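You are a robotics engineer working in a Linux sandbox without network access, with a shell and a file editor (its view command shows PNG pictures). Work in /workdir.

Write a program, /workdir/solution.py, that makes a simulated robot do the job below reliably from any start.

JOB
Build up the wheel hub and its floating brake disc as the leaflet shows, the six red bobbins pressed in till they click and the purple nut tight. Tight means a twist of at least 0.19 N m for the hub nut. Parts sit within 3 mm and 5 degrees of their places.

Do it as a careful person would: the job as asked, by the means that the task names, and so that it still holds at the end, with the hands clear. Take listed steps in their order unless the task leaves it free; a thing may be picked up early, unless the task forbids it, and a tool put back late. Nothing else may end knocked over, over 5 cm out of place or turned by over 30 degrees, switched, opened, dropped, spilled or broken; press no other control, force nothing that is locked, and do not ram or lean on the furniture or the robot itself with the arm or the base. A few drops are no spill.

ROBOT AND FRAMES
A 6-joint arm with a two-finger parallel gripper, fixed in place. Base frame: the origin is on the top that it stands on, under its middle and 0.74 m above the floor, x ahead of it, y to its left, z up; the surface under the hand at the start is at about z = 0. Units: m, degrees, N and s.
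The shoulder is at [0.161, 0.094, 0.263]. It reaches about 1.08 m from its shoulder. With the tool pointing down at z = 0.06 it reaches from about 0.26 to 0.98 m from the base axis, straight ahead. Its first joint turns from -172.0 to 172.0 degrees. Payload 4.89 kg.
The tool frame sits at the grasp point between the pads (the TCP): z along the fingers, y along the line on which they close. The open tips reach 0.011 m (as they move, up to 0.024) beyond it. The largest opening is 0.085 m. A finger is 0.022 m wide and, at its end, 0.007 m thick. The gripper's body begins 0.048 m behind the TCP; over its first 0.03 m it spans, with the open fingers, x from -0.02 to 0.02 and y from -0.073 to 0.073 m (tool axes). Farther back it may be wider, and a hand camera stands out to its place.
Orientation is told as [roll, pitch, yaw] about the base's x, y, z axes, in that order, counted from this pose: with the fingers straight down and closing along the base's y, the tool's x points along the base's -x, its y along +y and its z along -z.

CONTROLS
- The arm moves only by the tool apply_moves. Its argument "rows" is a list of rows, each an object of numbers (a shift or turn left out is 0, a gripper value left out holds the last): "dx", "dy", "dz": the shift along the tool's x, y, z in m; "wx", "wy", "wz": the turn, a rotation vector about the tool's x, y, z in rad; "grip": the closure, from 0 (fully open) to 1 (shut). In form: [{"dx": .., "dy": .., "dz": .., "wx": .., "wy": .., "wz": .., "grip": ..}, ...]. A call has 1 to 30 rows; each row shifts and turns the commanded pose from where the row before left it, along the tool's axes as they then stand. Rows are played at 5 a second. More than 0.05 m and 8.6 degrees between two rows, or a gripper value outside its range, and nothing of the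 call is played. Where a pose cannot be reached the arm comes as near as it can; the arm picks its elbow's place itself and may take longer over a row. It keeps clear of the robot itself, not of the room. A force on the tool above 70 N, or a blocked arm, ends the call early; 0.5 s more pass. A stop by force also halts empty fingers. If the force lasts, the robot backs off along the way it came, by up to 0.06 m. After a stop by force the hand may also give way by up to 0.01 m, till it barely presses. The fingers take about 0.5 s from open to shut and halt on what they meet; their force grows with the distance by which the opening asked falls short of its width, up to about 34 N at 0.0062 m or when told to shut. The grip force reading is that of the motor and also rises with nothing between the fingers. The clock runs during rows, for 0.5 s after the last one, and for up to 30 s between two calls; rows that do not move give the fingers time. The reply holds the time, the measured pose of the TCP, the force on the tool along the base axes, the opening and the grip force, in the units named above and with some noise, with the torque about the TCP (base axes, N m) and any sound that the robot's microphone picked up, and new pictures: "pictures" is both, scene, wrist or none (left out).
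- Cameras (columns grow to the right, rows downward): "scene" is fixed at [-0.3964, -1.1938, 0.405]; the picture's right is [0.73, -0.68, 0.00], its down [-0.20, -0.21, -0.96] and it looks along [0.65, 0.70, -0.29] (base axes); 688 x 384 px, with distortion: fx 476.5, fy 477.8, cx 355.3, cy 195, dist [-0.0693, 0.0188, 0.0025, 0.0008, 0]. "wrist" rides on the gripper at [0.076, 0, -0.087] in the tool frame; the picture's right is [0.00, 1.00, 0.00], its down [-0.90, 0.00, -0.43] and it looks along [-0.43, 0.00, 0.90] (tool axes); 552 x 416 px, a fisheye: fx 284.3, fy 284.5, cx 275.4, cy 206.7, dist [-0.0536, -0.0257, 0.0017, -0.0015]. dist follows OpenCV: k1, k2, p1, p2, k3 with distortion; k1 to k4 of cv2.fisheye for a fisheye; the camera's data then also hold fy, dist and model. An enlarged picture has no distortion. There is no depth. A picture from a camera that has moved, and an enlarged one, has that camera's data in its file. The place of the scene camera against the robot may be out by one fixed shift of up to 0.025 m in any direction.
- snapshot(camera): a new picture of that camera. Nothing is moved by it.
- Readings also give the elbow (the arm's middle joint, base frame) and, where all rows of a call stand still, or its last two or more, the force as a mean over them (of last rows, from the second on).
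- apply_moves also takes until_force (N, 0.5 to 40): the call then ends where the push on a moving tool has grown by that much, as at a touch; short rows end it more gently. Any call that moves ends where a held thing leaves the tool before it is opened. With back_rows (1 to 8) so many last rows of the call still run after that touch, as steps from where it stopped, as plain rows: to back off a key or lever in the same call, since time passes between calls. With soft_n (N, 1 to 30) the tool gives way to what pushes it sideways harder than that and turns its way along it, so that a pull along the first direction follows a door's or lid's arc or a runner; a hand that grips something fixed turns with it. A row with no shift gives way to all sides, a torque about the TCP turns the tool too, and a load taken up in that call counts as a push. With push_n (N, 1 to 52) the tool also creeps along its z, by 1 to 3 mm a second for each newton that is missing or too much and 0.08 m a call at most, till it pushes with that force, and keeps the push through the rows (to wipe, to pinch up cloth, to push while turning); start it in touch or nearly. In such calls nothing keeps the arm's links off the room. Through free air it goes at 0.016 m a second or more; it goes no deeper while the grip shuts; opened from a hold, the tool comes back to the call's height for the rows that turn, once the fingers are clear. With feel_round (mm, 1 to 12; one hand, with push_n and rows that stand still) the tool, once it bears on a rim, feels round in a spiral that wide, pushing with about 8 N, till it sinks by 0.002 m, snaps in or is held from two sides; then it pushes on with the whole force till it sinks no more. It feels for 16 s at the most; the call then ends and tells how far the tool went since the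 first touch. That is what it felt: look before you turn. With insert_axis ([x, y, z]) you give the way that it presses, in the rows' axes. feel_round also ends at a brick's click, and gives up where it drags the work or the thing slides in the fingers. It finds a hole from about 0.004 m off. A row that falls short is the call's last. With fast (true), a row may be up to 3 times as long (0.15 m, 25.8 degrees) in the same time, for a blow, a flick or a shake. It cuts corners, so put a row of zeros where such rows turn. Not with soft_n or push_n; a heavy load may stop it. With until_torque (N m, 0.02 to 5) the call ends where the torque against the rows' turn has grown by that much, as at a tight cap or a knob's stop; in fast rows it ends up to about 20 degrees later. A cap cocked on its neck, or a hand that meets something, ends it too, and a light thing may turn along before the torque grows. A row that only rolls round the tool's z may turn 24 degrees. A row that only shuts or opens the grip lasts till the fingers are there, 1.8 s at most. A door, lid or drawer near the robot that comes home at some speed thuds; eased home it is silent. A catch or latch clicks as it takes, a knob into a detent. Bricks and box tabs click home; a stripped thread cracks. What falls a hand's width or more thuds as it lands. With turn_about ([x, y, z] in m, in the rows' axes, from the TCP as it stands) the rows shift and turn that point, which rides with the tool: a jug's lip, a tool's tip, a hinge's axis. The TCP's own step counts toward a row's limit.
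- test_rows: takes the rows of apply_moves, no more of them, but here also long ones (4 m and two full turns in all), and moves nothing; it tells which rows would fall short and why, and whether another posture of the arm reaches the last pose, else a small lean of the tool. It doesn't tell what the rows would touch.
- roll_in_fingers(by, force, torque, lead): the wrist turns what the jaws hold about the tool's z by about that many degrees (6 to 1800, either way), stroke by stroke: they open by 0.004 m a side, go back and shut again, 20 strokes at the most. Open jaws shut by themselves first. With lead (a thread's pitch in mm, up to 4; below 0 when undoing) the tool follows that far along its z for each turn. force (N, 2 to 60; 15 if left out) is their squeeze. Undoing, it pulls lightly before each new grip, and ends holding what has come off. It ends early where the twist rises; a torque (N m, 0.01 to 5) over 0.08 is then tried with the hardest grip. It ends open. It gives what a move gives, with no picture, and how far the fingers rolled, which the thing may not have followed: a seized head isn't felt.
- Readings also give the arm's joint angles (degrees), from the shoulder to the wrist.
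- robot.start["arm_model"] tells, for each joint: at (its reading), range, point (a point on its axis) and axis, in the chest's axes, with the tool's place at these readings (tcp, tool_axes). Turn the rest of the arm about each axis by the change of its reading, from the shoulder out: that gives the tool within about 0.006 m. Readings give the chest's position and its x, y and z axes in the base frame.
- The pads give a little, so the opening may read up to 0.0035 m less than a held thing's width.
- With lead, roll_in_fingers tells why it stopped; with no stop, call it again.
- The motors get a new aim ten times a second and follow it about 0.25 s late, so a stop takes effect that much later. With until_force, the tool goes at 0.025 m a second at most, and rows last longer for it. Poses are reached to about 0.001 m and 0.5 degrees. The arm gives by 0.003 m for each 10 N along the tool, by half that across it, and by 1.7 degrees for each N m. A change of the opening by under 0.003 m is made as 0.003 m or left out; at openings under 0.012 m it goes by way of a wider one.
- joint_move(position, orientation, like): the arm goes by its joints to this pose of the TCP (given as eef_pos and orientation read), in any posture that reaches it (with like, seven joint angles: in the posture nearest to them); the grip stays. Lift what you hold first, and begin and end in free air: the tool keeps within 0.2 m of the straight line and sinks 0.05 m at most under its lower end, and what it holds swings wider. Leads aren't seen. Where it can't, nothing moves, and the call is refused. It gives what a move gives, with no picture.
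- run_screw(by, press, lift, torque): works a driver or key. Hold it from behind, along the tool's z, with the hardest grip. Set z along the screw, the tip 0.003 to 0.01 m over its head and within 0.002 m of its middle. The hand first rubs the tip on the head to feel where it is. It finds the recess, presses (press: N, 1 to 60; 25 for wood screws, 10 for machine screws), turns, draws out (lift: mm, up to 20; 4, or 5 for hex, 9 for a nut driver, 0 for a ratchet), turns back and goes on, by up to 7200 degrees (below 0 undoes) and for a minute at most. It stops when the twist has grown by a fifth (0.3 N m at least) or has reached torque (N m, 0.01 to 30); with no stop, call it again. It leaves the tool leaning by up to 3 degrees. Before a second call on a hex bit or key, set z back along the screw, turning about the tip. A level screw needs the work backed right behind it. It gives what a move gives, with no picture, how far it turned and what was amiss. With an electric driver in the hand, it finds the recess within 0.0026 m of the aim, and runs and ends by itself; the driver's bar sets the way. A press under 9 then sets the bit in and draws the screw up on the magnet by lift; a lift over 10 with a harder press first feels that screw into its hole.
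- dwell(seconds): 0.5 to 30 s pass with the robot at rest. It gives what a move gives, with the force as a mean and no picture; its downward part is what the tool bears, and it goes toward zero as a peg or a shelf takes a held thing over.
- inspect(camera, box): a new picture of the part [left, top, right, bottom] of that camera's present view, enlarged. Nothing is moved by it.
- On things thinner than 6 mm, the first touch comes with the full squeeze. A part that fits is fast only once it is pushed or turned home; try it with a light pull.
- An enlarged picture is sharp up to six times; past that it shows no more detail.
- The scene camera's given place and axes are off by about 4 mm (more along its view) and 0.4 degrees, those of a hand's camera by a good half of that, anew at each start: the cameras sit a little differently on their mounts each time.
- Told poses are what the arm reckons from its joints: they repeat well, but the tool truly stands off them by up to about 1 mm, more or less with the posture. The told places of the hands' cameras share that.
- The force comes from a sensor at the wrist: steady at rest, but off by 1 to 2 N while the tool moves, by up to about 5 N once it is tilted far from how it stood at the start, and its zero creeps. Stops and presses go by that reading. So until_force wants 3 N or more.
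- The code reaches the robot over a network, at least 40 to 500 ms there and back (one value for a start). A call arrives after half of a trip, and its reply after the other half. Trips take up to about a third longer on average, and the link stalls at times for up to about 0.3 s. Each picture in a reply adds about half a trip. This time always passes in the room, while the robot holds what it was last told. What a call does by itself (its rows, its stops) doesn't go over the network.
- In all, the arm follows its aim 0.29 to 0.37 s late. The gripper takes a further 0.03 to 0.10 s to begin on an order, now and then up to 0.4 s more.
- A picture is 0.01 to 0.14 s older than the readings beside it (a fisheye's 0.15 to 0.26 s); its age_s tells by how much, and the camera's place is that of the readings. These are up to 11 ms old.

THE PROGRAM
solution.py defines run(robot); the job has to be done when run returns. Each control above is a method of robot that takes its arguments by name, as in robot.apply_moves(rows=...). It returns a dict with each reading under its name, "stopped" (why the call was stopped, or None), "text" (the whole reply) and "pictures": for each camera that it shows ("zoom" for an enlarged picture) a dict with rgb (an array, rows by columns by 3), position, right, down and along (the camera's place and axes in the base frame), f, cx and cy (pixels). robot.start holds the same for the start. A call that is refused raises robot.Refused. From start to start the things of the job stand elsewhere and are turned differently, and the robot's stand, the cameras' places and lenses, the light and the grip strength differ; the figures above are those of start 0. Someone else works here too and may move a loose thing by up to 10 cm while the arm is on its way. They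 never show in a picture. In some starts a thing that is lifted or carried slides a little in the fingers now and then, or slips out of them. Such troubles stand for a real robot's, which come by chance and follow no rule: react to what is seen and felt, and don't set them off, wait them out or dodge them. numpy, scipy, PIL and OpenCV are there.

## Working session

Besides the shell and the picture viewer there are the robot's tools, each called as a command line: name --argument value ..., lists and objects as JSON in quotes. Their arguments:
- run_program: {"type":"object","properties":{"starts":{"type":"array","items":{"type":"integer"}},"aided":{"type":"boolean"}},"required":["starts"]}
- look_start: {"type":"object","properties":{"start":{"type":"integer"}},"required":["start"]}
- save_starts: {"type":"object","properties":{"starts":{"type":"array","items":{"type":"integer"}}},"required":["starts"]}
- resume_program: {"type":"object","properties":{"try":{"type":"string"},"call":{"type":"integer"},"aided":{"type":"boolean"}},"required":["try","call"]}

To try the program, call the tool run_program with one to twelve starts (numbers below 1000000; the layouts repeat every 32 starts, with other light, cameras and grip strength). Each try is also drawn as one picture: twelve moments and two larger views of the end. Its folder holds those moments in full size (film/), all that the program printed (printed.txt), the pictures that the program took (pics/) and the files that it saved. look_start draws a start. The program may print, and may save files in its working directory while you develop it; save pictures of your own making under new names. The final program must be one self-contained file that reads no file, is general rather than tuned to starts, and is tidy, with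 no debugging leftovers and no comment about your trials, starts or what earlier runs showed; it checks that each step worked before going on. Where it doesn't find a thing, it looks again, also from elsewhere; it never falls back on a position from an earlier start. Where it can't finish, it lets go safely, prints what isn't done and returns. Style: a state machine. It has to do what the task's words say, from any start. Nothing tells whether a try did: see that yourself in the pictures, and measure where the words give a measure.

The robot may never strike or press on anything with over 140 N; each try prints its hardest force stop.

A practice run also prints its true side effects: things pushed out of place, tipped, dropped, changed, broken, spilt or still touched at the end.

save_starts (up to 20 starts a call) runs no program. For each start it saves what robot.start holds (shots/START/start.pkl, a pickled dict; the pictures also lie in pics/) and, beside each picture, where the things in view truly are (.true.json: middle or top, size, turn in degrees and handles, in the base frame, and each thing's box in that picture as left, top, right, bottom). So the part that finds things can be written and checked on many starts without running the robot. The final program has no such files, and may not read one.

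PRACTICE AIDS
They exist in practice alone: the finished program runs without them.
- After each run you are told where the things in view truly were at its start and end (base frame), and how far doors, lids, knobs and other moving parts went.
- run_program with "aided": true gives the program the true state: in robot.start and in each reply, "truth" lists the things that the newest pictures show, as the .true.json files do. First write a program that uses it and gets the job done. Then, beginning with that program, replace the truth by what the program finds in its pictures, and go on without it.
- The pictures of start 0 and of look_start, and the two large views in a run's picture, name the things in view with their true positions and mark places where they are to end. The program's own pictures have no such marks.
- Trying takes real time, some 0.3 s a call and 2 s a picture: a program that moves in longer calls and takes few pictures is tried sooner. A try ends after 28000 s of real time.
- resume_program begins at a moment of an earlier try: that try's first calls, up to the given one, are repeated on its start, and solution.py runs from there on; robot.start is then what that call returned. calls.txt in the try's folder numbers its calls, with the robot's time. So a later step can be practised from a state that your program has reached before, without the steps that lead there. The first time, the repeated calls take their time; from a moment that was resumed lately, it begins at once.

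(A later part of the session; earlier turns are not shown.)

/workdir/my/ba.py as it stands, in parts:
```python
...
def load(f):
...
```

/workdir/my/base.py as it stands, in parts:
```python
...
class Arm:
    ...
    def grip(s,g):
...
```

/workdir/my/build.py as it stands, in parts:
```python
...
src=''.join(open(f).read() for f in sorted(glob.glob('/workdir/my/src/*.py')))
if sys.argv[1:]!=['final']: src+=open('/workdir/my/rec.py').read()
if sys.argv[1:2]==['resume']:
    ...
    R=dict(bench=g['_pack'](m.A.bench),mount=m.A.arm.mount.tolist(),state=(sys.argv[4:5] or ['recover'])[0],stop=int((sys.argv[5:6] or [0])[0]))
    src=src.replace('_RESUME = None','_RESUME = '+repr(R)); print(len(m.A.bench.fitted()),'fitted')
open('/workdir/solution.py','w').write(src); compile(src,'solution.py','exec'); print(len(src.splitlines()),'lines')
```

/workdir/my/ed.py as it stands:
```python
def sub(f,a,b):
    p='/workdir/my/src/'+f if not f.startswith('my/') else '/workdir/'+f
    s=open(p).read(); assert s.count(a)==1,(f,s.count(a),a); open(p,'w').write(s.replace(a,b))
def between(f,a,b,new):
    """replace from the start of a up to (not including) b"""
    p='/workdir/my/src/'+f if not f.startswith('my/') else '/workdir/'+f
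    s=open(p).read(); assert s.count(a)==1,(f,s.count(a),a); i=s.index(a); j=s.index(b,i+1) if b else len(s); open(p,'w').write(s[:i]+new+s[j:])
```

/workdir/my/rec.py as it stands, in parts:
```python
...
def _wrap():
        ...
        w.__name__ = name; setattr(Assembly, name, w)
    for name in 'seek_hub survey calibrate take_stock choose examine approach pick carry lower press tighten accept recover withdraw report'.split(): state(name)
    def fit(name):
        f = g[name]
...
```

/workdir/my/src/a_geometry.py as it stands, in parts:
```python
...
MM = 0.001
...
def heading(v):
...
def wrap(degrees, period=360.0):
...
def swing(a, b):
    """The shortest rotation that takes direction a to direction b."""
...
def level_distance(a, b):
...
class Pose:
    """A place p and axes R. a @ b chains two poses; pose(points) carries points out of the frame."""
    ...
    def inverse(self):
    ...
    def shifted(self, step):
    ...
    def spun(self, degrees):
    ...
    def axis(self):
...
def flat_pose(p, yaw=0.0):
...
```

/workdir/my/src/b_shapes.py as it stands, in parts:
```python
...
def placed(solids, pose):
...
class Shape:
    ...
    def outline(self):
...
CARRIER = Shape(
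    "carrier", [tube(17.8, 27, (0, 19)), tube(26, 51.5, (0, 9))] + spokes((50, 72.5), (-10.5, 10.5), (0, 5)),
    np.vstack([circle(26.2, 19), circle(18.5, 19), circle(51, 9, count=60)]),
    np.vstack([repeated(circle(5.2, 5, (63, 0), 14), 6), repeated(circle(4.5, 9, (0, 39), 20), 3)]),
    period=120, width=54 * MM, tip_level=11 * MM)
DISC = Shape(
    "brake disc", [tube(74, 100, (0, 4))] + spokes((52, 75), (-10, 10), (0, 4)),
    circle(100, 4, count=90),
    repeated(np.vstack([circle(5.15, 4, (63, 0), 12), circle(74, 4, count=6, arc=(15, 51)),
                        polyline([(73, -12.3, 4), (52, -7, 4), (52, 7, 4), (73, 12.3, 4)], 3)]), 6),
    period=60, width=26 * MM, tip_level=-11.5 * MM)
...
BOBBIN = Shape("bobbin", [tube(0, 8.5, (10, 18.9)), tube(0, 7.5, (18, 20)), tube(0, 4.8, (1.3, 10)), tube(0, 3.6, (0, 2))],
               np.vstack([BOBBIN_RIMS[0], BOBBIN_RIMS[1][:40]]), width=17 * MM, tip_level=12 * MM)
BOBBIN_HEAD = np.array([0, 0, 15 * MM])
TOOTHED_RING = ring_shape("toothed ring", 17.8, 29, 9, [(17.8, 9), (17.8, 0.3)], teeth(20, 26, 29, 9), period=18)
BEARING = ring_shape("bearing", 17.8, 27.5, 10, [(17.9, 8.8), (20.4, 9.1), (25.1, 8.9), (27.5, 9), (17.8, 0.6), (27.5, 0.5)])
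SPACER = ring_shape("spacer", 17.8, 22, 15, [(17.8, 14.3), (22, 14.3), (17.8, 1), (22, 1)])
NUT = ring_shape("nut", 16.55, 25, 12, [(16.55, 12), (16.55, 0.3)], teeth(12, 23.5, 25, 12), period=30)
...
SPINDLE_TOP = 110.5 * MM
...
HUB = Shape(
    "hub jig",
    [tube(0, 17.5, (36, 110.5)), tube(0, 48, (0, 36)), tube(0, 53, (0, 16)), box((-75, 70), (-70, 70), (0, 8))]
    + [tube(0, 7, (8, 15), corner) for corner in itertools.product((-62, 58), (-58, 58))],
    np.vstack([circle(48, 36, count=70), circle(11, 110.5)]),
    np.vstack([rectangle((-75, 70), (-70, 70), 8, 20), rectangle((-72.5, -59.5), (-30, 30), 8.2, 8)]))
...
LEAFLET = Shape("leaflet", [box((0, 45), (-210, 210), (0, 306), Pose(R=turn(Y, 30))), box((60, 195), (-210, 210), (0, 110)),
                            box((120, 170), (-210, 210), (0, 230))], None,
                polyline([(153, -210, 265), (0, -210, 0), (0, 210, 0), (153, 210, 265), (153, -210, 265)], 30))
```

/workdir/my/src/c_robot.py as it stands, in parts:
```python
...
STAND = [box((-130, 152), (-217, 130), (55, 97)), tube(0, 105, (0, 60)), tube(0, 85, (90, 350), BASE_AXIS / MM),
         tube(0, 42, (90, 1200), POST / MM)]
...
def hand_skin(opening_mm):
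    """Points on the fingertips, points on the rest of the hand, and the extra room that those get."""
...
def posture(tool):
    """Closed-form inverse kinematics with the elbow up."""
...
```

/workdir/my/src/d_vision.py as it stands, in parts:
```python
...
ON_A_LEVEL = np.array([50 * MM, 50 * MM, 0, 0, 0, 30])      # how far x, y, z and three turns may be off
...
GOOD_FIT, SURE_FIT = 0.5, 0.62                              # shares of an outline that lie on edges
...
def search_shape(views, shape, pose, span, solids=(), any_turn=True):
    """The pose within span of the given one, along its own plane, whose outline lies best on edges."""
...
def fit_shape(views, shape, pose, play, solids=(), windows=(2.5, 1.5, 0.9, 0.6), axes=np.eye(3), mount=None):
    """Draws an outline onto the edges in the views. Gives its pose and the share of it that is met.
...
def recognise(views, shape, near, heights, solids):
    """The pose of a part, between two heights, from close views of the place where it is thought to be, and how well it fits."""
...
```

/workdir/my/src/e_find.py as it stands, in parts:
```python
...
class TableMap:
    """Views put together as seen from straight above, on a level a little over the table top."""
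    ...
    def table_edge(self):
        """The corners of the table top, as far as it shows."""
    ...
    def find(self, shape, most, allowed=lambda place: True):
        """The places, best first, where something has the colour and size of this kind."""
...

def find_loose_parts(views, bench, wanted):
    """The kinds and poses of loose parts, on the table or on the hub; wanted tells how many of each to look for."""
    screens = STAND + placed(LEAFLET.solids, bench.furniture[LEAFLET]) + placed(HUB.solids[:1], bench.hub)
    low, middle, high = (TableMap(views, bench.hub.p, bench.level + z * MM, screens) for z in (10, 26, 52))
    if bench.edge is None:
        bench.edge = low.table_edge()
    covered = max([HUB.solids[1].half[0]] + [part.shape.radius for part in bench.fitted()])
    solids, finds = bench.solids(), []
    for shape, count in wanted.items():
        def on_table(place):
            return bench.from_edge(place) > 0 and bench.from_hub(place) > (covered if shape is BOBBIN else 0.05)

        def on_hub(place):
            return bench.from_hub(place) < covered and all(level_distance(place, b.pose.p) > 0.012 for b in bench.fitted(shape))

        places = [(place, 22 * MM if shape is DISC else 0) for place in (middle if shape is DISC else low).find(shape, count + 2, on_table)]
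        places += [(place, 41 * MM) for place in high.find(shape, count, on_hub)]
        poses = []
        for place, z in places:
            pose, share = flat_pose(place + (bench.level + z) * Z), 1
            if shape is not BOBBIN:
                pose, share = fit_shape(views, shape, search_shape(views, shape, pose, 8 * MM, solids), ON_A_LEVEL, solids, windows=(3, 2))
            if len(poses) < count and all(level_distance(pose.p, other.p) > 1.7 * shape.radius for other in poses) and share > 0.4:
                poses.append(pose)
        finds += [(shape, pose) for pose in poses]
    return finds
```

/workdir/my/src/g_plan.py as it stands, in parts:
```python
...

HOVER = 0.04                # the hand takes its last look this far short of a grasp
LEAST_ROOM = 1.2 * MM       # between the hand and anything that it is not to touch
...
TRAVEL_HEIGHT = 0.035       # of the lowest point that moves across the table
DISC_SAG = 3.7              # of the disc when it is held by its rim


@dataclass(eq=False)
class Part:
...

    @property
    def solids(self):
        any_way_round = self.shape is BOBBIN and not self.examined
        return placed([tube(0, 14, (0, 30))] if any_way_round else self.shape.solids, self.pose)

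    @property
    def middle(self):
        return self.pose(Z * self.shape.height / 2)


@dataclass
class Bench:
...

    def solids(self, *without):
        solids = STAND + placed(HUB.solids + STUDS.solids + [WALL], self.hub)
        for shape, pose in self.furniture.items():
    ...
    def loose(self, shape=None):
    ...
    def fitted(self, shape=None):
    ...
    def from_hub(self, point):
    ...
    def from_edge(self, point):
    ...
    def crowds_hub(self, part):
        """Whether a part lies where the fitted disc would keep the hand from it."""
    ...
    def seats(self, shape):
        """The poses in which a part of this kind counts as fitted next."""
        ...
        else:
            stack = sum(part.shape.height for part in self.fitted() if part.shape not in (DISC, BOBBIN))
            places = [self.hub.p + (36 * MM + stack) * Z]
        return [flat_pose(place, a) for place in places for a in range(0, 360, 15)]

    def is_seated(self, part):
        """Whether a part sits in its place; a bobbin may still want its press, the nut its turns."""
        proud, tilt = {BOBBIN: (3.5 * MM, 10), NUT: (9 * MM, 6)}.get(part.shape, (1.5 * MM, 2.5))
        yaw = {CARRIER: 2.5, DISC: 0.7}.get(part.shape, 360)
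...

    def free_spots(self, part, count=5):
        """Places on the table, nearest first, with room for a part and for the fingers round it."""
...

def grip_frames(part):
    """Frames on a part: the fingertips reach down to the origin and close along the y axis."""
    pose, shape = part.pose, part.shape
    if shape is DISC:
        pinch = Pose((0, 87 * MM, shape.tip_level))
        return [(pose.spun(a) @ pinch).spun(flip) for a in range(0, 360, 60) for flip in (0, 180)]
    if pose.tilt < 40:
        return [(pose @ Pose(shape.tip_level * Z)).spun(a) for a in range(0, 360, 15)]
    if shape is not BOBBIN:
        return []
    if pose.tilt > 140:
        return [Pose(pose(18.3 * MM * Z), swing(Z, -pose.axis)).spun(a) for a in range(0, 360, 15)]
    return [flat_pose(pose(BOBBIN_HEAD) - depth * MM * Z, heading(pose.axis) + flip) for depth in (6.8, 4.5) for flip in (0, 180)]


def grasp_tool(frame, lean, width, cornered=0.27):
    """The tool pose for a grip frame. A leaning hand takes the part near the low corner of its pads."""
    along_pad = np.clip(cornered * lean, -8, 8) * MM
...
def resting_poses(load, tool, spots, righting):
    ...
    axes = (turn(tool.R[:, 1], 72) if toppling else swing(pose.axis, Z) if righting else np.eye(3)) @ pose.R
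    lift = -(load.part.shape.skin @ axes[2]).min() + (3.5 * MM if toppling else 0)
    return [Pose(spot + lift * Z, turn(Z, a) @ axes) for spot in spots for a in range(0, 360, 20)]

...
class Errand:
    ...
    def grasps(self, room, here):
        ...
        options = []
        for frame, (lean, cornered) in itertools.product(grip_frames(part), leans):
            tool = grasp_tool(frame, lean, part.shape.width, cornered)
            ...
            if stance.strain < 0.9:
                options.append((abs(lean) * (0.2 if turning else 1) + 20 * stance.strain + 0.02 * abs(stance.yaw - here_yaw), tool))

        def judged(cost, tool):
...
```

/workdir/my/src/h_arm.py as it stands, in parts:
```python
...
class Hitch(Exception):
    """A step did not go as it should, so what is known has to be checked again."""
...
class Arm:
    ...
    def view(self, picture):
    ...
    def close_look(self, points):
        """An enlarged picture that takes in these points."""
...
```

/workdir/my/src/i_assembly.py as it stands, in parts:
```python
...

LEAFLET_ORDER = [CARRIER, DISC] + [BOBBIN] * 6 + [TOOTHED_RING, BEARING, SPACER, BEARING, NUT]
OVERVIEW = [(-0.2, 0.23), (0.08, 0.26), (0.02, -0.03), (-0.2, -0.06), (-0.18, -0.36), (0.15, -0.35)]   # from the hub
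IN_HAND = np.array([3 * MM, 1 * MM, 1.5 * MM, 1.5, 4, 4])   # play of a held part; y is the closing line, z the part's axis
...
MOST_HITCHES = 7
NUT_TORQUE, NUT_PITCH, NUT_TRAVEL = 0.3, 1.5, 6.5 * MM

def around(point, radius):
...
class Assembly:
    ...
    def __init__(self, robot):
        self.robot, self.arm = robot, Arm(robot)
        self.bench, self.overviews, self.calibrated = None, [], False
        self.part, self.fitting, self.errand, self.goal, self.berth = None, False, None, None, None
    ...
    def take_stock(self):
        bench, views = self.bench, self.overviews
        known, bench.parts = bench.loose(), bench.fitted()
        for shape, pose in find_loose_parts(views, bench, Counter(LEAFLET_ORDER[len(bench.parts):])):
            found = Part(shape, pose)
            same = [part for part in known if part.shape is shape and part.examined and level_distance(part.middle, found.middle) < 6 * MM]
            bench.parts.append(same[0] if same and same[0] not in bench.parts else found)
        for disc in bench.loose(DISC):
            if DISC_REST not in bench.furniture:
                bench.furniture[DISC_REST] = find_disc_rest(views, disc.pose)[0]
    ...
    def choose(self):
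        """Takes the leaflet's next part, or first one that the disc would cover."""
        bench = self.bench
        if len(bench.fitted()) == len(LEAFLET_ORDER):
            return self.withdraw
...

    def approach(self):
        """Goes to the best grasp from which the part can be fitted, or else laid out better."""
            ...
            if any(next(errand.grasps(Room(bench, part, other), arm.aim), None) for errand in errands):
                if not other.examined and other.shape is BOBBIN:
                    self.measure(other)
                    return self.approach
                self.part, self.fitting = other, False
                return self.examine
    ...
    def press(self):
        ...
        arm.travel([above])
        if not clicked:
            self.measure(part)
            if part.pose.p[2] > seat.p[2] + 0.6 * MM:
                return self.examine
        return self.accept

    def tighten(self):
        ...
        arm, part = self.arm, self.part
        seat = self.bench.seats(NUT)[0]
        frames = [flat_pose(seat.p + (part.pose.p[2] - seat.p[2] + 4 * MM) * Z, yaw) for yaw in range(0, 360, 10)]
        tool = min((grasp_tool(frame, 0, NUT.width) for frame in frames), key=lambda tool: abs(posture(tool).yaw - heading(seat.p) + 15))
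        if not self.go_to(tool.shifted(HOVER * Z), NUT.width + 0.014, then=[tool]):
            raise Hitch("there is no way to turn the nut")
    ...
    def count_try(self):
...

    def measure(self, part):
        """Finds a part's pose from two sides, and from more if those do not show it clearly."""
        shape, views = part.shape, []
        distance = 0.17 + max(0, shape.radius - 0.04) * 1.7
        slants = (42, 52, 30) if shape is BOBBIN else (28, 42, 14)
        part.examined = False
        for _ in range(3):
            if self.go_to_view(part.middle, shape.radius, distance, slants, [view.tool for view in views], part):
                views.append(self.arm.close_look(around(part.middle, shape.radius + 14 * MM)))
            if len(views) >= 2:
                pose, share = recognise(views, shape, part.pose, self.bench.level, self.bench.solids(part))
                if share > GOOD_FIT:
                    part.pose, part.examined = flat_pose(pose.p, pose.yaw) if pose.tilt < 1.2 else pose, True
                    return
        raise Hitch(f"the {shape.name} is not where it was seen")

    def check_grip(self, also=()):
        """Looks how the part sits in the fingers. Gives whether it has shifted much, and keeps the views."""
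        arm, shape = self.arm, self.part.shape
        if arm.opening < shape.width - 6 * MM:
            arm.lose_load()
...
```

```bash
cd /workdir && cat my/dev.py my/tp.py; sed -n 1,80p runs/018_start5/dev.txt | cut -c1-220; nproc
```

```text
import sys,glob,pickle,json,types,re
sys.path.insert(0,'/workdir/my')
import numpy as np,cv2
np.set_printoptions(precision=4,suppress=True,linewidth=200)
src=''.join(open(f).read() for f in sorted(glob.glob('/workdir/my/src/*.py')))
sol=types.ModuleType('sol'); sys.modules['sol']=sol
import linecache; linecache.cache['sol.py']=(len(src),None,src.splitlines(True),'sol.py')
exec(compile(src,'sol.py','exec'),sol.__dict__)
from sol import *
from mont import mont
from base import rot_of
def tool_of(r): return Pose(r['eef_pos'],rot_of(r['orientation']))
def view_of(r,cam='wrist',mount=np.zeros(6),pic=None): return View(pic or r['pictures'][cam],tool_of(r),r['opening'],mount)
def draw(v,items=(),mask=True):
    im=(255*(v.rgb[...,::-1]/255)**.75).astype(np.uint8).copy()
    if mask: im[v.usable<.5]=im[v.usable<.5]//2+np.array([60,0,0],np.uint8)
    for sh,pose in items:
        P=pose(sh.outline[:,:3]) if sh is not BOBBIN else pose(np.vstack([circle(8.5,19)[:,:3],circle(8.5,10)[:,:3],circle(4.8,1,count=20)[:,:3]]))
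        for u,o in zip(v.project(P),v.sees(P,placed(sh.solids,pose))):
            if abs(u).max()<3000: cv2.circle(im,tuple(int(round(c*16)) for c in u),14,(0,255,0) if o else (255,0,255),-1,cv2.LINE_AA,4)
    return im
NAMES={'disc carrier':CARRIER,'floating brake disc':DISC,'toothed ring':TOOTHED_RING,'wheel bearing':BEARING,'bearing spacer':SPACER,'disc bobbin':BOBBIN,'hub nut':NUT}
def truth_of(i):
    T={}
    L=json.load(open(f'/workdir/shots/{i}/pics/000_scene.true.json'))['things']+json.load(open(f'/workdir/shots/{i}/pics/000_wrist.true.json'))['things']
    for f in glob.glob(f'/workdir/runs/014_start{i}/survey.pkl'):
        for r in pickle.load(open(f,'rb')): L+=r['truth']
    for x in L: T[x['name'],tuple(x['centre'])]=x
    return list(T.values())
def ps(p): return f"({p.p[0]*1000:.1f},{p.p[1]*1000:.1f},{p.p[2]*1000:.1f}) yaw {p.yaw:.1f} tilt {p.tilt:.1f}"
def unpack(v):
    rgb,p,R,f,c,model,dist,tp,tR,op,mount=v
    return View(dict(rgb=rgb,position=p,right=R[:,0],down=R[:,1],along=R[:,2],f=f[0],fy=f[1],cx=c[0],cy=c[1],model=model,dist=dist),Pose(tp,tR),op,mount)
def solids_of(L): return [Solid(a,b,c,Pose(p,R)) for a,b,c,p,R in L]
SH={s.name:s for s in (CARRIER,DISC,BOBBIN,TOOTHED_RING,BEARING,SPACER,NUT)}
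from dev import *
import time
def bench_of(i):
    T=truth_of(i)
    bs=[flat_pose([*x['centre'][:2],0],x['yaw']+90) for x in T if x['name']=='bobbin board']
    if not bs: return None
    hub=bs[0]@Pose((.15,0,0))
    lt=[flat_pose([*x['centre'][:2],0],x['yaw']+90)@Pose((-.0965,0,0)) for x in T if x['name']=='leaflet'] or [hub@Pose((.162,0,0))]
    B=Bench(hub,{BOARD:bs[0],LEAFLET:lt[0]})
    for x in T:
        if x['name']=='disc rest': B.furniture[DISC_REST]=flat_pose([*x['centre'][:2],0],x['yaw'])
        if x['name'] in NAMES:
            sh=NAMES[x['name']]; c=np.array(x['centre'])
            if x['tilt']>20:
                R=turn(Z,x['yaw'])@turn(Y,x['tilt']); p=Pose(c,R)@Pose((0,0,-.01)); p=p.shifted(-Z*p(sh.skin)[:,2].min())
            else: p=flat_pose([*c[:2],max(0,x['foot_top_z'][0])],x['yaw'])
            B.parts.append(Part(sh,p,True))
    B.edge=hub(np.array([[-.44,-.6,0],[.35,-.6,0],[.35,.5,0],[-.44,.5,0]]))[:,None,:2].astype(np.float32)
    return B
def do(B,e,here,log):
    room=Room(B,e.part); t=time.time()
    g=next(e.grasps(room,here),None)
    if not g: log.append(f"[no {'park' if e.spots else 'fit'} {e.part.shape.name} {time.time()-t:.0f}s]"); return None
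    load=load_of(e.part,g.tool); out=room.way_out(g.tool,load)
    v=[]
    for k in range(2): v.append(next(room.viewpoints(here,e.part.middle,e.part.shape.radius,.18,(40,50,28),v)))
    r1=next(Room(B).routes(v[1],g.hover,g.opening),None)
    goal,b=next(e.placings(room,load,out[-1]))
    r2=next(room.routes(out[-1],b.hover,e.part.shape.width,load),None)
    s=f"{'P:' if e.spots else ''}{e.part.shape.name[:4]}"
    if lean_of(g.tool)>1 or lean_of(b.tool)>5: s+=f" l{lean_of(g.tool):.0f}>{lean_of(b.tool):.0f}"
    if g.cost>8 or b.cost>8: s+=f" c{g.cost:.0f}>{b.cost:.0f}"
    if len(out)>3: s+=f" slide{level_distance(out[1].p,out[-1].p)*1000:.0f}"
    if abs(wrap(v[0].yaw-v[1].yaw))<55: s+=f" v{abs(wrap(v[0].yaw-v[1].yaw)):.0f}"
    if not r1: s+=' NOROUTE1'
    if not r2: s+=' NOROUTE2'
    if time.time()-t>4: s+=f" {time.time()-t:.0f}s"
    log.append(s)
    e.part.pose=goal; e.part.fitted=e.spots is None
    if 100<goal.tilt<140: e.part.pose=Pose([*goal.p[:2],.0085],turn(Z,heading(goal.axis))@turn(Y,90))
    return b.hover
if __name__=='__main__':
  for i in map(int,sys.argv[1:]):
    B=bench_of(i)
    if not B: continue
    here=Pose([.5,0,.35],FINGERS_DOWN); log=[]; t0=time.time()
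    for p in sorted(B.loose(),key=lambda p:-p.pose.p[2]):
        if p.shape not in(DISC,CARRIER) and B.crowds_hub(p): here=do(B,Errand(p,B.free_spots(p)),here,log) or do(B,Errand(p,B.free_spots(p),False),here,log) or here
    for sh in [CARRIER,DISC]+[BOBBIN]*6+[TOOTHED_RING,BEARING,SPACER,BEARING,NUT]:
        p=B.loose(sh)[0]
        for k in range(4):
            h=(p.pose.tilt<40 and do(B,Errand(p),here,log)) or do(B,Errand(p,B.free_spots(p)),here,log) or (p.pose.tilt>40 and do(B,Errand(p,B.free_spots(p),False),here,log))
            if not h: log.append('STUCK '+ps(B.hub.inverse()@p.pose)); p.pose=B.seats(sh)[0]; p.fitted=True; break
            here=h
            if p.fitted: break
    print(i,' | '.join(log),f'{time.time()-t0:.0f}s',flush=True)
2sed: can't read runs/018_start5/dev.txt: No such file or directory
```

```bash
cd /workdir && ls runs/018_start5 runs/018_start5/film | head -60; sed -n 1,90p runs/018_start5/printed.txt | cut -c1-200; ls start0 start0/*
```

```text
runs/018_start5:
calls.txt
film
film.png
log.pkl
pics
printed.txt
solution.py

runs/018_start5/film:
00_0s.png
01_24s.png
02_51s.png
03_88s.png
04_115s.png
05_149s.png
06_187s.png
07_237s.png
08_299s.png
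09_393s.png
10_490s.png
11_600s.png
#0 0s seek_hub 
#4 6s survey 
#31 37s calibrate 
   hub (524.2,-56.8,-0.1)y45.0t0.0 mount [ 3.6 -1.8 -2.8] [-0.02 -0.04 -0.17]
#47 76s take_stock 
   carr[652,-207,0] brak[323,154,22] bobb[504,-347,0] bobb[360,-181,0] bobb[602,39,0] bobb[378,-41,0] bobb[622,-17,0] bobb[466,-31,0] toot[546,-441,0] bear[672,-464,0] bear[861,-190,0] spac[600,-338,0
   leaflet (161.0,0.6,0.0)y-0.3t0.0 bobbin board (-149.0,1.1,0.0)y0.1t0.0 disc rest (6.5,291.2,0.0)y65.3t0.0
#47 76s examine bobbin
   rec bobb (466.8,-33.8,7.8)y-0.0t0.1 d=[0.6,-3.0,7.9] a=0.1 s=0.92 err=[0.8,-0.8,-0.2]
#53 101s approach bobbin
   park lean 0 yaw -15 open 31 cost 14
   ref bobb (467.0,-33.5,7.8)y0.0t0.0 d=[0.1,0.3,0.0] a=0.0 s=0.78 err=[1.0,-0.5,-0.2]
#60 115s carry bobbin
   ref bobb (495.6,113.2,30.3)y0.0t0.2 d=[0.6,-0.2,-0.9] a=0.2 s=0.82 err=[1.6,-0.8,-0.7]
#63 119s lower bobbin
   left at (495.7,113.3,-1.1)y0.0t0.2 goal (495.8,112.9,-0.1)y0.0t0.0
#67 128s examine bobbin
   rec bobb (622.6,-16.9,0.1)y-0.0t0.1 d=[0.4,-0.1,0.1] a=0.1 s=0.84 err=[0.6,-0.9,0.1]
#74 140s approach bobbin
   park lean 0 yaw 60 open 31 cost 0
   ref bobb (622.5,-16.7,0.1)y0.0t0.0 d=[-0.1,0.2,0.0] a=0.0 s=0.88 err=[0.5,-0.7,0.1]
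#81 153s carry bobbin
   ref bobb (694.4,-83.9,29.3)y-0.0t0.4 d=[1.4,0.4,-0.7] a=0.4 s=0.88 err=[1.5,0.1,-0.7]
#84 156s lower bobbin
   left at (693.8,-85.0,-1.1)y-0.0t0.4 goal (693.9,-85.0,-0.1)y0.0t0.0
#88 164s examine bobbin
   rec bobb (603.3,39.2,0.1)y0.0t0.2 d=[1.1,-0.0,0.1] a=0.2 s=0.71 err=[1.3,-0.8,0.1]
#95 175s approach bobbin
   park lean 0 yaw 0 open 31 cost 0
   ref bobb (603.0,39.2,0.1)y3.4t0.0 d=[-0.3,0.0,0.0] a=0.0 s=0.78 err=[1.0,-0.8,0.1]
#102 187s carry bobbin
   ref bobb (452.9,297.6,29.5)y3.4t0.6 d=[0.6,0.1,-0.8] a=0.4 s=0.83 err=[0.9,-0.5,-0.5]
#105 193s lower bobbin
   left at (452.5,296.9,-0.6)y3.4t0.6 goal (453.3,296.7,-0.1)y3.4t0.0
#109 202s examine carrier
   rec carr (652.2,-208.5,0.2)y-53.9t0.2 d=[0.3,-1.1,0.2] a=0.2 s=0.76 err=[1.2,-0.6,-0.3]
#117 217s approach carrier
   fit lean 0 yaw -84 open 68 cost 0
   ref carr (652.3,-208.4,0.2)y-53.8t0.0 d=[0.1,0.2,0.0] a=0.0 s=0.71 err=[1.3,-0.4,-0.3]
#124 228s carry carrier
   ref carr (525.9,-56.2,120.4)y-45.0t0.6 d=[0.9,0.1,0.1] a=0.2 s=0.75 err=[1.0,-0.3,0.9]
#127 234s lower carrier
      #135 p=[0.5238, -0.0571, 0.0668] F=[0.7, 0.6, -1.8] M=[-0.07, 0.07, 0.0] stopped in row 10: the force on the tool changed by as much as was ask
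   left at (524.3,-57.2,36.4)y-45.0t0.2 goal (524.2,-56.8,35.9)y-45.0t0.0
#137 253s examine carrier
   rec carr (524.4,-56.9,35.7)y-45.0t0.0 d=[0.1,0.3,-0.7] a=0.2 s=0.79 err=[0.4,-0.9,-0.8]
#144 261s examine brake disc
   rec brak (323.2,152.9,21.7)y-1.7t0.1 d=[0.4,-0.9,-0.2] a=0.1 s=0.99 err=[1.2,-0.1,-0.3]
#152 279s approach brake disc
   fit lean 0 yaw -242 open 40 cost 0
   ref brak (323.4,152.8,21.7)y-1.8t0.0 d=[0.2,-0.1,0.0] a=0.0 s=0.81 err=[1.4,-0.2,-0.3]
#160 292s carry brake disc
      #162 p=[0.5859, 0.0037, 0.154] F=[0.7, 1.1, 0.7] M=[-0.16, 0.08, -0.01] stopped in row 30: the held thing left the tool; the commanded pose is
Hitch in carry: the brake disc slipped out of the fingers
#162 299s recover brake disc
#164 301s survey brake disc
#183 326s take_stock brake disc
   bobb[694,-85,0] bobb[380,-43,0] bobb[454,301,0] bobb[362,-181,0] bobb[506,-347,0] bobb[496,95,0] toot[546,-444,0] bear[673,-467,0] bear[862,-193,0] spac[601,-341,0] nut[884,-374,0]
   leaflet (166.4,-1.4,0.0)y-0.6t0.0 bobbin board (-150.1,-0.8,0.0)y-0.0t0.0 disc rest (6.5,291.2,0.0)y65.3t0.0
Hitch in choose: no brake disc is to be seen
#183 326s recover brake disc
#183 326s survey brake disc
#211 365s take_stock brake disc
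   brak[470,93,22] bobb[504,-347,0] bobb[360,-181,0] bobb[496,97,0] bobb[452,299,0] bobb[694,-85,0] bobb[378,-41,0] toot[546,-441,0] bear[673,-464,0] bear[861,-190,0] spac[600,-338,0] nut[883,-371,0]
   leaflet (162.8,0.9,0.0)y-0.7t0.0 bobbin board (-148.9,0.8,0.0)y0.1t0.0 disc rest (6.5,291.2,0.0)y65.3t0.0
#211 365s examine brake disc
   rec brak (471.3,87.4,21.1)y16.6t3.9 d=[0.8,-5.4,-0.9] a=3.9 s=0.24 err=[1.3,-3.4,0.1]
   rec brak (471.4,87.0,21.6)y17.1t2.4 d=[1.0,-5.9,-0.3] a=2.4 s=0.20 err=[1.4,-3.9,0.6]
Hitch in examine: the brake disc is not where it was seen
#220 387s recover brake disc
#222 390s survey brake disc
#240 415s take_stock brake disc
   brak[472,87,22] bobb[506,-347,0] bobb[362,-181,0] bobb[694,-85,0] bobb[496,97,0] bobb[380,-43,0] bobb[452,301,0] toot[546,-443,0] bear[863,-192,0] bear[673,-467,0] spac[601,-340,0] nut[884,-374,0]
   leaflet (166.2,1.5,0.0)y-0.4t0.0 bobbin board (-149.8,-0.7,0.0)y-0.1t0.0 disc rest (6.5,291.2,0.0)y65.3t0.0
#240 415s examine brake disc
   rec brak (475.8,76.3,22.6)y27.4t2.2 d=[3.9,-10.9,0.6] a=2.2 s=0.20 err=[5.9,-14.6,1.6]
   rec brak (470.5,90.6,21.0)y13.4t2.6 d=[-1.4,3.4,-0.9] a=2.6 s=0.27 err=[0.5,-0.4,0.0]
Hitch in examine: the brake disc is not where it was seen
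#249 438s recover brake disc
#251 441s survey brake disc
#277 467s take_stock brake disc
   brak[470,94,22] bobb[504,-347,0] bobb[360,-181,0] bobb[496,97,0] bobb[694,-85,0] bobb[452,299,0] bobb[378,-41,0] toot[546,-441,0] bear[672,-464,0] bear[861,-190,0] spac[600,-338,0] nut[883,-371,0]
   leaflet (162.7,1.0,0.0)y-0.7t0.0 bobbin board (-148.9,0.8,0.0)y0.1t0.0 disc rest (6.5,291.2,0.0)y65.3t0.0
#277 467s examine brake disc
   rec brak (471.5,86.8,21.3)y17.4t2.8 d=[1.7,-7.3,-0.7] a=2.8 s=0.24 err=[1.5,-4.1,0.3]
   rec brak (473.2,92.4,21.6)y13.7t1.1 d=[3.4,-1.7,-0.4] a=1.1 s=0.17 err=[3.2,1.4,0.6]
Hitch in examine: the brake disc is not where it was seen
#286 490s recover brake disc
#288 492s survey brake disc
#306 517s take_stock brake disc
start0:
pics

start0/pics:
000_scene.json
000_scene.png
000_wrist.json
000_wrist.png
```

```bash
cd /workdir && cat > my/e7.py <<'EOF'
from ed import *
# bench: heights, stack, nut seat
sub('g_plan.py','''DISC_SAG = 3.7              # of the disc when it is held by its rim
''','''DISC_SAG = 3.7              # of the disc when it is held by its rim
NUT_TRAVEL = 6.5 * MM       # from the start of the thread down to the top bearing
''')
sub('g_plan.py','''    def solids(self, *without):
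''','''    @property
    def stack_top(self):
        """The place on the spindle up to which it is filled."""
        return self.hub.p + Z * (36 * MM + sum(part.shape.height for part in self.fitted() if part.shape not in (DISC, BOBBIN)))

    @property
    def next_shape(self):
        return (LEAFLET_ORDER + [None])[len(self.fitted())]

    def solids(self, *without):
''')
sub('g_plan.py','''            stack = sum(part.shape.height for part in self.fitted() if part.shape not in (DISC, BOBBIN))
            places = [self.hub.p + (36 * MM + stack) * Z]
''','''            places = [self.stack_top + NUT_TRAVEL * Z * (shape is NUT)]
''')
between('g_plan.py','''        proud, tilt = {BOBBIN''','''    def free_spots''','''        sunk = NUT_TRAVEL * (part.shape is NUT) + 2 * MM
        proud, tilt = {BOBBIN: (3.5 * MM, 10), NUT: (2.5 * MM, 6)}.get(part.shape, (1.5 * MM, 3.5))
        yaw = {CARRIER: 2.5, DISC: 0.7}.get(part.shape, 360)
        return part.pose.tilt < tilt and any(
            level_distance(part.pose.p, seat.p) < 2 * MM and -sunk < part.pose.p[2] - seat.p[2] < proud
            and abs(wrap(part.pose.yaw - seat.yaw)) < yaw for seat in self.seats(part.shape))

    def on_spindle(self, part):
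        return part.shape not in (DISC, BOBBIN) and self.from_hub(part.pose.p) < 0.015

    def heights_at(self, part):
        """The lowest and the highest that a part can lie, going by where it is."""
        if self.on_spindle(part):
            return self.stack_top[2], self.level + SPINDLE_TOP
        return self.level, self.level + (0.08 if self.from_hub(part.pose.p) < DISC.radius else 0.045)

''')
sub('g_plan.py','''HOVER = 0.04 ''','''LEAFLET_ORDER = [CARRIER, DISC] + [BOBBIN] * 6 + [TOOTHED_RING, BEARING, SPACER, BEARING, NUT]
HOVER = 0.04 ''')
sub('i_assembly.py','''LEAFLET_ORDER = [CARRIER, DISC] + [BOBBIN] * 6 + [TOOTHED_RING, BEARING, SPACER, BEARING, NUT]
''','')
sub('i_assembly.py','NUT_TORQUE, NUT_PITCH, NUT_TRAVEL = 0.3, 1.5, 6.5 * MM','NUT_TORQUE, NUT_PITCH = 0.3, 1.5')
# grips with costs
between('g_plan.py','def grip_frames(part):','def grasp_tool','''def grip_frames(part):
    """Frames on a part, each with its cost: the fingertips reach down to the origin and close along the y axis."""
    pose, shape = part.pose, part.shape
    if shape is DISC:
        depths = {shape.tip_level: 0, -6 * MM: 12, -2 * MM: 35, 1.1 * MM: 70}
        return [(cost, (pose.spun(a) @ Pose((0, 87 * MM, level))).spun(flip))
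                for level, cost in depths.items() for a in range(0, 360, 60) for flip in (0, 180)]
    if pose.tilt < 40:
        return [(0, (pose @ Pose(shape.tip_level * Z)).spun(a)) for a in range(0, 360, 15)]
    if shape is not BOBBIN:
        return []
    if pose.tilt > 140:
        return [(0, Pose(pose(18.3 * MM * Z), swing(Z, -pose.axis)).spun(a)) for a in range(0, 360, 15)]
    return [(0, flat_pose(pose(BOBBIN_HEAD) - depth * MM * Z, heading(pose.axis) + flip)) for depth in (6.8, 4.5) for flip in (0, 180)]


''')
sub('g_plan.py','for frame, (lean, cornered) in itertools.product(grip_frames(part), leans):','for (cost, frame), (lean, cornered) in itertools.product(grip_frames(part), leans):')
sub('g_plan.py','''                options.append((abs(lean) * (0.2 if turning else 1) + 20 * stance.strain + 0.02 * abs(stance.yaw - here_yaw), tool))
''','''                cost += abs(lean) * (0.2 if turning else 1) + 20 * stance.strain + 0.02 * abs(stance.yaw - here_yaw)
                options.append((cost, tool))
''')
sub('g_plan.py','''    lift = -(load.part.shape.skin @ axes[2]).min() + (3.5 * MM if toppling else 0)
''','''    tips = load.grip.inverse()(hand_skin(round(load.part.shape.width / MM))[0])
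    lift = max(3.5 * MM * toppling - (load.part.shape.skin @ axes[2]).min(), 1 * MM - (tips @ axes[2]).min())
''')
# finding: clues
between('e_find.py','def find_loose_parts',None,'''def find_loose_parts(views, bench, wanted):
    """Loose parts on the table or on the hub, and others that show the right colour but no clear outline.

    wanted tells how many of each kind to look for.
    """
    screens = STAND + placed(LEAFLET.solids, bench.furniture[LEAFLET]) + placed(HUB.solids[:1], bench.hub)
    low, middle, high = (TableMap(views, bench.hub.p, bench.level + z * MM, screens) for z in (10, 26, 52))
    if bench.edge is None:
        bench.edge = low.table_edge()
    covered = max([HUB.solids[1].half[0]] + [part.shape.radius for part in bench.fitted()])
    solids, clear, doubtful = bench.solids(), [], []
    for shape, count in wanted.items():
        def on_table(place):
            return bench.from_edge(place) > 0 and bench.from_hub(place) > (covered if shape is BOBBIN else 0.05)

        def on_hub(place):
            return bench.from_hub(place) < covered and all(level_distance(place, b.pose.p) > 0.012 for b in bench.fitted(shape))

        places = [(place, 22 * MM if shape is DISC else 0) for place in (middle if shape is DISC else low).find(shape, count + 2, on_table)]
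        places += [(place, 41 * MM) for place in high.find(shape, count, on_hub)]
        found = []
        for place, z in places:
            rough = flat_pose(place + (bench.level + z) * Z)
            pose, share = rough, 1
            if shape is not BOBBIN:
                pose, share = fit_shape(views, shape, search_shape(views, shape, rough, 8 * MM, solids), ON_A_LEVEL, solids, windows=(3, 2))
            if len(found) < count and all(level_distance(pose.p, other.pose.p) > 1.7 * shape.radius for other in found) and share > 0.4:
                found.append(Part(shape, pose))
            else:
                doubtful.append(Part(shape, rough))
        clear += found
    return clear, doubtful
''')
between('i_assembly.py','''        known, bench.parts = bench.loose()''','''        for disc in bench.loose(DISC):''','''        known, bench.parts = bench.loose(), bench.fitted()
        clear, doubtful = find_loose_parts(views, bench, Counter(LEAFLET_ORDER[len(bench.parts):]))
        for found in clear:
            same = [part for part in known if part.shape is found.shape and part.examined and math.dist(part.middle, found.middle) < 6 * MM]
            bench.parts.append(same[0] if same and same[0] not in bench.parts else found)
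        self.clues = doubtful + [part for part in known if part not in bench.parts]
''')
sub('i_assembly.py','math.dist(part.middle, found.middle) < 6 * MM','level_distance(part.middle, found.middle) < 6 * MM')
sub('i_assembly.py','self.bench, self.overviews, self.calibrated = None, [], False','self.bench, self.overviews, self.clues, self.calibrated = None, [], [], False')
between('i_assembly.py','''        bench = self.bench
        if len(bench.fitted()) == len''','''    def approach(self):''','''        bench, shape = self.bench, self.bench.next_shape
        if shape is None:
            return self.withdraw
        if not bench.loose(shape):
            return self.search
        crowding = [part for part in bench.loose() if shape in (CARRIER, DISC) and part.shape not in (CARRIER, DISC) and bench.crowds_hub(part)]
        if any(bench.crowds_hub(part) for part in bench.loose(shape)):
            crowding = []
        self.part = min(crowding or bench.loose(shape), key=lambda part: bench.from_hub(part.middle))
        self.fitting = not crowding
        return self.examine

    def search(self):
        """Looks closely at the places where the next part may be, as the look over the table has not shown it."""
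        bench, shape = self.bench, self.bench.next_shape
        suspects = [part for part in self.clues if part.shape is shape] + [Part(shape, bench.seats(shape)[0])] * (shape is not BOBBIN)
        for part in suspects:
            if self.measure(part) and all(math.dist(part.middle, other.middle) > 6 * MM for other in bench.parts):
                bench.parts.append(part)
                return self.choose
        raise Hitch(f"no {shape.name} is to be seen")

    def examine(self):
        self.count_try()
        if not self.measure(self.part):
            self.bench.parts.remove(self.part)
            raise Hitch(f"the {self.part.shape.name} is not where it was seen")
        if self.fitting and self.bench.is_seated(self.part):
            return {BOBBIN: self.press, NUT: self.tighten}.get(self.part.shape, self.accept)
        return self.approach

''')
sub('i_assembly.py','''                if not other.examined and other.shape is BOBBIN:
                    self.measure(other)
                    return self.approach
''','''                if not other.examined and other.shape is BOBBIN and self.measure(other):
                    return self.approach
''')
sub('i_assembly.py','''        if not clicked:
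            self.measure(part)
            if part.pose.p[2] > seat.p[2] + 0.6 * MM:
                return self.examine
        return self.accept
''','''        if clicked or self.measure(part) and self.bench.is_seated(part) and part.pose.p[2] < seat.p[2] + 0.6 * MM:
            return self.accept
        return self.examine
''')
between('i_assembly.py','''        seat = self.bench.seats(NUT)[0]''','''        if not self.go_to(tool.shifted(HOVER * Z), NUT''','''        home = self.bench.stack_top
        frames = [flat_pose([*home[:2], part.pose.p[2] + 4 * MM], yaw) for yaw in range(0, 360, 10)]
        tool = min((grasp_tool(frame, 0, NUT.width) for frame in frames), key=lambda tool: abs(posture(tool).yaw - heading(home) + 15))
''')
sub('i_assembly.py','''        self.measure(part)
        if stopped and "torque" in stopped and part.pose.p[2] < seat.p[2] + 2 * MM:
''','''        if stopped and "torque" in stopped and self.measure(part) and part.pose.p[2] < home[2] + 2 * MM:
''')
between('i_assembly.py','    def measure(self, part):','    def check_grip','''    def measure(self, part):
        """Finds a part's pose from two sides, and from more if those do not show it clearly. Gives whether it did."""
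        bench, shape, views = self.bench, part.shape, []
        distance = 0.17 + max(0, shape.radius - 0.04) * 1.7
        slants = (42, 52, 30) if shape is BOBBIN else (28, 42, 14)
        heights = bench.heights_at(part)
        places = [part.middle] + [np.r_[part.middle[:2], z] for z in heights if bench.on_spindle(part)]
        extent = np.vstack([around(place, shape.radius + 14 * MM) for place in places])
        part.examined = False
        for _ in range(3):
            if self.go_to_view(part.middle, shape.radius, distance, slants, [view.tool for view in views], part):
                views.append(self.arm.close_look(extent))
            if len(views) >= 2:
                pose, share = recognise(views, shape, part.pose, heights, bench.solids(part))
                if share > GOOD_FIT:
                    part.pose, part.examined = flat_pose(pose.p, pose.yaw) if pose.tilt < 1.2 else pose, True
                    break
        return part.examined

''')
sub('my/rec.py','calibrate take_stock choose','calibrate take_stock search choose')
EOF
python3 my/e7.py && python3 my/build.py resume 018_start5 162 recover 3 && grep -n "162\|163" runs/018_start5/calls.txt | head -4
```

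```text
1 fitted
1778 lines
87:87 162.6 s apply_moves
162:162 298.8 s apply_moves
163:163 298.9 s test_rowsEnd('end')
```

```bash
cd /workdir && cat > my/e8.py <<'EOF'
from ed import *
sub('i_assembly.py','''            self.bench.parts.remove(self.part)
''','')
sub('i_assembly.py','''        if any(bench.crowds_hub(part) for part in bench.loose(shape)):
            crowding = []
''','')
EOF
python3 my/e8.py && python3 my/build.py resume 018_start5 162 recover 3
```

```text
1 fitted
1775 linesEnd('end')
```

resume_program --try "018_start5" --call 162 --aided true

```text
start 5: the program crashed; ended at 299 s after 0 calls; force stops 0; side effects: none; picture: runs/019_start5/film.png
truly, at the start (base frame, m): disc carrier middle [0.651, -0.208, 0.01], turned -54.0 degrees; floating brake disc middle [0.322, 0.153, 0.024], turned -62.0 degrees; toothed ring middle [0.544, -0.443, 0.005], turned 32.0 degrees; wheel bearing middle [0.672, -0.466, 0.005], turned -175.0 degrees; bearing spacer middle [0.6, -0.339, 0.008], turned 96.0 degrees; wheel bearing middle [0.861, -0.191, 0.005], turned -12.0 degrees; disc bobbin middle [0.361, -0.18, 0.01], turned 5.0 degrees; disc bobbin middle [0.379, -0.042, 0.01], turned 63.0 degrees; disc bobbin middle [0.602, 0.04, 0.01], turned -25.0 degrees; disc bobbin middle [0.466, -0.033, 0.018], turned 103.0 degrees; disc bobbin middle [0.504, -0.346, 0.01], turned -165.0 degrees; disc bobbin middle [0.622, -0.016, 0.01], turned -92.0 degrees; hub nut middle [0.882, -0.372, 0.006], turned 33.0 degrees
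truly, at the end (base frame, m): disc carrier middle [0.523, -0.057, 0.046], turned -45.0 degrees; floating brake disc middle [0.469, 0.089, 0.031], turned -105.0 degrees; toothed ring middle [0.544, -0.443, 0.005], turned 32.0 degrees; wheel bearing middle [0.672, -0.466, 0.005], turned -175.0 degrees; bearing spacer middle [0.6, -0.339, 0.008], turned 96.0 degrees; wheel bearing middle [0.861, -0.191, 0.005], turned -12.0 degrees; disc bobbin middle [0.361, -0.18, 0.01], turned 5.0 degrees; disc bobbin middle [0.379, -0.042, 0.01], turned 63.0 degrees; disc bobbin middle [0.451, 0.298, 0.01], turned -25.0 degrees; disc bobbin middle [0.504, -0.346, 0.01], turned -165.0 degrees; disc bobbin middle [0.693, -0.085, 0.01], turned -91.0 degrees; hub nut middle [0.882, -0.372, 0.006], turned 33.0 degrees; leaflet middle [0.707, 0.127, 0.133], turned -45.0 degrees; bobbin board middle [0.417, -0.163, 0.009], turned -45.0 degrees; disc rest middle [0.308, 0.194, 0.011], turned -44.0 degrees
Traceback (most recent call last):
  File "solution.py", line 1775, in run
    Assembly(robot).run()
    ~~~~~~~~^^^^^^^
  File "solution.py", line 1379, in __init__
    self.robot, self.arm = robot, Arm(robot)
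                                  ~~~^^^^^^^
  File "solution.py", line 1267, in __init__
    self.first_view = self.view(robot.start["pictures"]["wrist"])
                                ~~~~~~~~~~~~~~~~~~~~~~~^^^^^^^^^
KeyError: 'wrist'
```

```bash
cd /workdir && sed -i 's/\bsrc=/code=/; s/src+=/code+=/; s/src\.replace/code.replace/; s/write(src)/write(code)/; s/compile(src/compile(code/; s/len(src\./len(code./; s/    src=code/    code=code/' my/build.py && cat my/build.py && python3 my/build.py resume 018_start5 162 recover 3
```

```text
import glob,sys
"""build.py [final | resume RUN CALL [state [stop]]]"""
code=''.join(open(f).read() for f in sorted(glob.glob('/workdir/my/src/*.py')))
if sys.argv[1:]!=['final']: code+=open('/workdir/my/rec.py').read()
if sys.argv[1:2]==['resume']:
    from replay import *
    m=replay(sys.argv[2],int(sys.argv[3]))
    g={}; exec(open('/workdir/my/rec.py').read().split('def _pack')[1].split('def _unpack')[0].join(['def _pack','']),g)
    R=dict(bench=g['_pack'](m.A.bench),mount=m.A.arm.mount.tolist(),state=(sys.argv[4:5] or ['recover'])[0],stop=int((sys.argv[5:6] or [0])[0]))
    code=code.replace('_RESUME = None','_RESUME = '+repr(R)); print(len(m.A.bench.fitted()),'fitted')
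open('/workdir/solution.py','w').write(code); compile(code,'solution.py','exec'); print(len(code.splitlines()),'lines')
1 fitted
1870 linesEnd('end')
```

resume_program --try "018_start5" --call 162 --aided true

```text
start 5: the program ran to its end; ended at 507 s after 124 calls; force stops 0; side effects: none; picture: runs/020_start5/film.png
truly, at the start (base frame, m): disc carrier middle [0.651, -0.208, 0.01], turned -54.0 degrees; floating brake disc middle [0.322, 0.153, 0.024], turned -62.0 degrees; toothed ring middle [0.544, -0.443, 0.005], turned 32.0 degrees; wheel bearing middle [0.672, -0.466, 0.005], turned -175.0 degrees; bearing spacer middle [0.6, -0.339, 0.008], turned 96.0 degrees; wheel bearing middle [0.861, -0.191, 0.005], turned -12.0 degrees; disc bobbin middle [0.361, -0.18, 0.01], turned 5.0 degrees; disc bobbin middle [0.379, -0.042, 0.01], turned 63.0 degrees; disc bobbin middle [0.602, 0.04, 0.01], turned -25.0 degrees; disc bobbin middle [0.466, -0.033, 0.018], turned 103.0 degrees; disc bobbin middle [0.504, -0.346, 0.01], turned -165.0 degrees; disc bobbin middle [0.622, -0.016, 0.01], turned -92.0 degrees; hub nut middle [0.882, -0.372, 0.006], turned 33.0 degrees
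truly, at the end (base frame, m): disc carrier middle [0.523, -0.056, 0.046], turned -45.0 degrees; floating brake disc middle [0.524, -0.056, 0.043], turned 135.0 degrees; toothed ring middle [0.544, -0.443, 0.005], turned 32.0 degrees; wheel bearing middle [0.672, -0.466, 0.005], turned -175.0 degrees; bearing spacer middle [0.6, -0.339, 0.008], turned 96.0 degrees; wheel bearing middle [0.861, -0.191, 0.005], turned -12.0 degrees; disc bobbin middle [0.361, -0.18, 0.01], turned 5.0 degrees; disc bobbin middle [0.463, -0.073, 0.045], turned 63.0 degrees; disc bobbin middle [0.451, 0.298, 0.01], turned -25.0 degrees; disc bobbin middle [0.494, 0.114, 0.01], turned 103.0 degrees; disc bobbin middle [0.504, -0.346, 0.01], turned -165.0 degrees; disc bobbin middle [0.693, -0.085, 0.01], turned -91.0 degrees; hub nut middle [0.882, -0.372, 0.006], turned 33.0 degrees; bobbin board middle [0.418, -0.163, 0.009], turned -45.0 degrees; disc rest middle [0.323, 0.153, 0.011], turned -70.0 degrees; leaflet middle [0.706, 0.126, 0.133], turned -45.0 degrees
Not finished: None. Not fitted: bobbin, bobbin, bobbin, bobb
```

```bash
cd /workdir && cat runs/020_start5/dev.txt | cut -c1-200
```

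```text
#0 0s recover 
#2 303s survey 
      #9 p=[0.2601, 0.0179, 0.285] F=[22.2, -17.6, 3.2] M=[0.35, 0.76, 0.15]  heard: thud
#26 337s take_stock 
   bobb[504,-347,0] bobb[694,-85,0] bobb[360,-181,0] bobb[452,299,0] bobb[378,-41,0] bobb[494,115,0] toot[546,-441,0] bear[672,-465,0] bear[861,-190,0] spac[600,-339,0] nut[883,-371,0]
   leaflet (160.9,0.3,0.0)y-0.2t0.0 bobbin board (-148.9,1.0,0.0)y0.1t0.0 disc rest (6.5,291.2,0.0)y65.3t0.0
#26 337s search 
   rec brak (330.2,-17.4,11.1)y2.2t6.5 d=[-0.0,-2.6,-10.9] a=6.5 s=0.97 err=[1.1,-0.2,0.1]
#32 357s examine brake disc
   rec brak (330.3,-17.4,10.9)y2.2t6.6 d=[0.1,-0.1,-0.2] a=0.0 s=0.97 err=[1.2,-0.2,-0.1]
#38 368s approach brake disc
   fit lean 7 yaw -58 open 40 cost 0
   ref brak (330.3,-17.6,10.9)y2.2t6.6 d=[0.0,-0.2,0.0] a=0.0 s=0.99 err=[1.2,-0.4,-0.1]
#46 382s carry brake disc
   ref brak (524.8,-57.6,121.5)y75.2t0.9 d=[0.5,-0.5,1.1] a=1.0 s=0.94 err=[0.8,-0.5,-0.5]
#52 392s lower brake disc
   ref brak (524.5,-56.1,52.4)y75.2t0.1 d=[-0.1,0.3,0.2] a=0.1 s=0.93 err=[0.5,-0.1,0.4]
   sight [-0.11 -0.01  0.  ]
      #69 p=[0.5018, 0.0284, 0.0593] F=[0.9, -0.6, -2.0] M=[0.3, 0.21, -0.04] stopped in row 9: the force on the tool changed by as much as was aske
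   left at (524.5,-56.3,41.6)y75.1t0.2 goal (524.2,-56.8,40.9)y75.0t0.0
#71 421s examine brake disc
   rec brak (524.7,-56.3,40.6)y75.3t0.1 d=[0.2,-0.1,-1.0] a=0.2 s=0.95 err=[0.7,-0.3,-0.4]
#78 430s examine bobbin
   rec bobb (379.7,-42.0,-0.2)y-0.0t0.2 d=[1.5,-1.3,-0.1] a=0.2 s=0.88 err=[0.7,-0.0,-0.2]
#89 455s approach bobbin
   fit lean 0 yaw 30 open 31 cost 0
   ref bobb (379.8,-42.4,-0.2)y0.0t0.0 d=[0.1,-0.3,0.0] a=0.0 s=0.82 err=[0.8,-0.4,-0.2]
#99 474s carry bobbin
   ref bobb (464.6,-75.8,65.7)y0.0t0.2 d=[0.5,-1.3,0.4] a=0.2 s=0.81 err=[0.6,-0.8,0.7]
#102 478s lower bobbin
   ref bobb (463.9,-73.0,51.7)y0.0t0.1 d=[0.1,-0.1,0.1] a=0.2 s=0.82 err=[0.9,-0.9,0.7]
   sight [0.22 0.28 0.  ]
      #112 p=[0.4638, -0.072, 0.0726] F=[0.6, 0.2, 0.7] M=[-0.06, 0.11, 0.0] stopped in row 8: the force on the tool changed by as much as was aske
   left at (464.1,-72.6,34.6)y0.0t0.0 goal (463.9,-72.9,34.6)y0.0t0.0
#114 495s press bobbin
      #118 p=[0.4646, -0.0723, 0.0803] F=[0.4, 0.0, 2.0] M=[-0.01, 0.07, -0.01] stopped in row 12: the force on the tool changed by as much as was ask
      #121 p=[0.4643, -0.0726, 0.0788] F=[-6.3, 2.6, 27.2] M=[0.09, 0.18, -0.01]  heard: snap
Not finished: None. Not fitted: bobbin, bobbin, bobbin, bobbin, bobbin, toothed ring, bearing, spacer, bearing, nut.
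```

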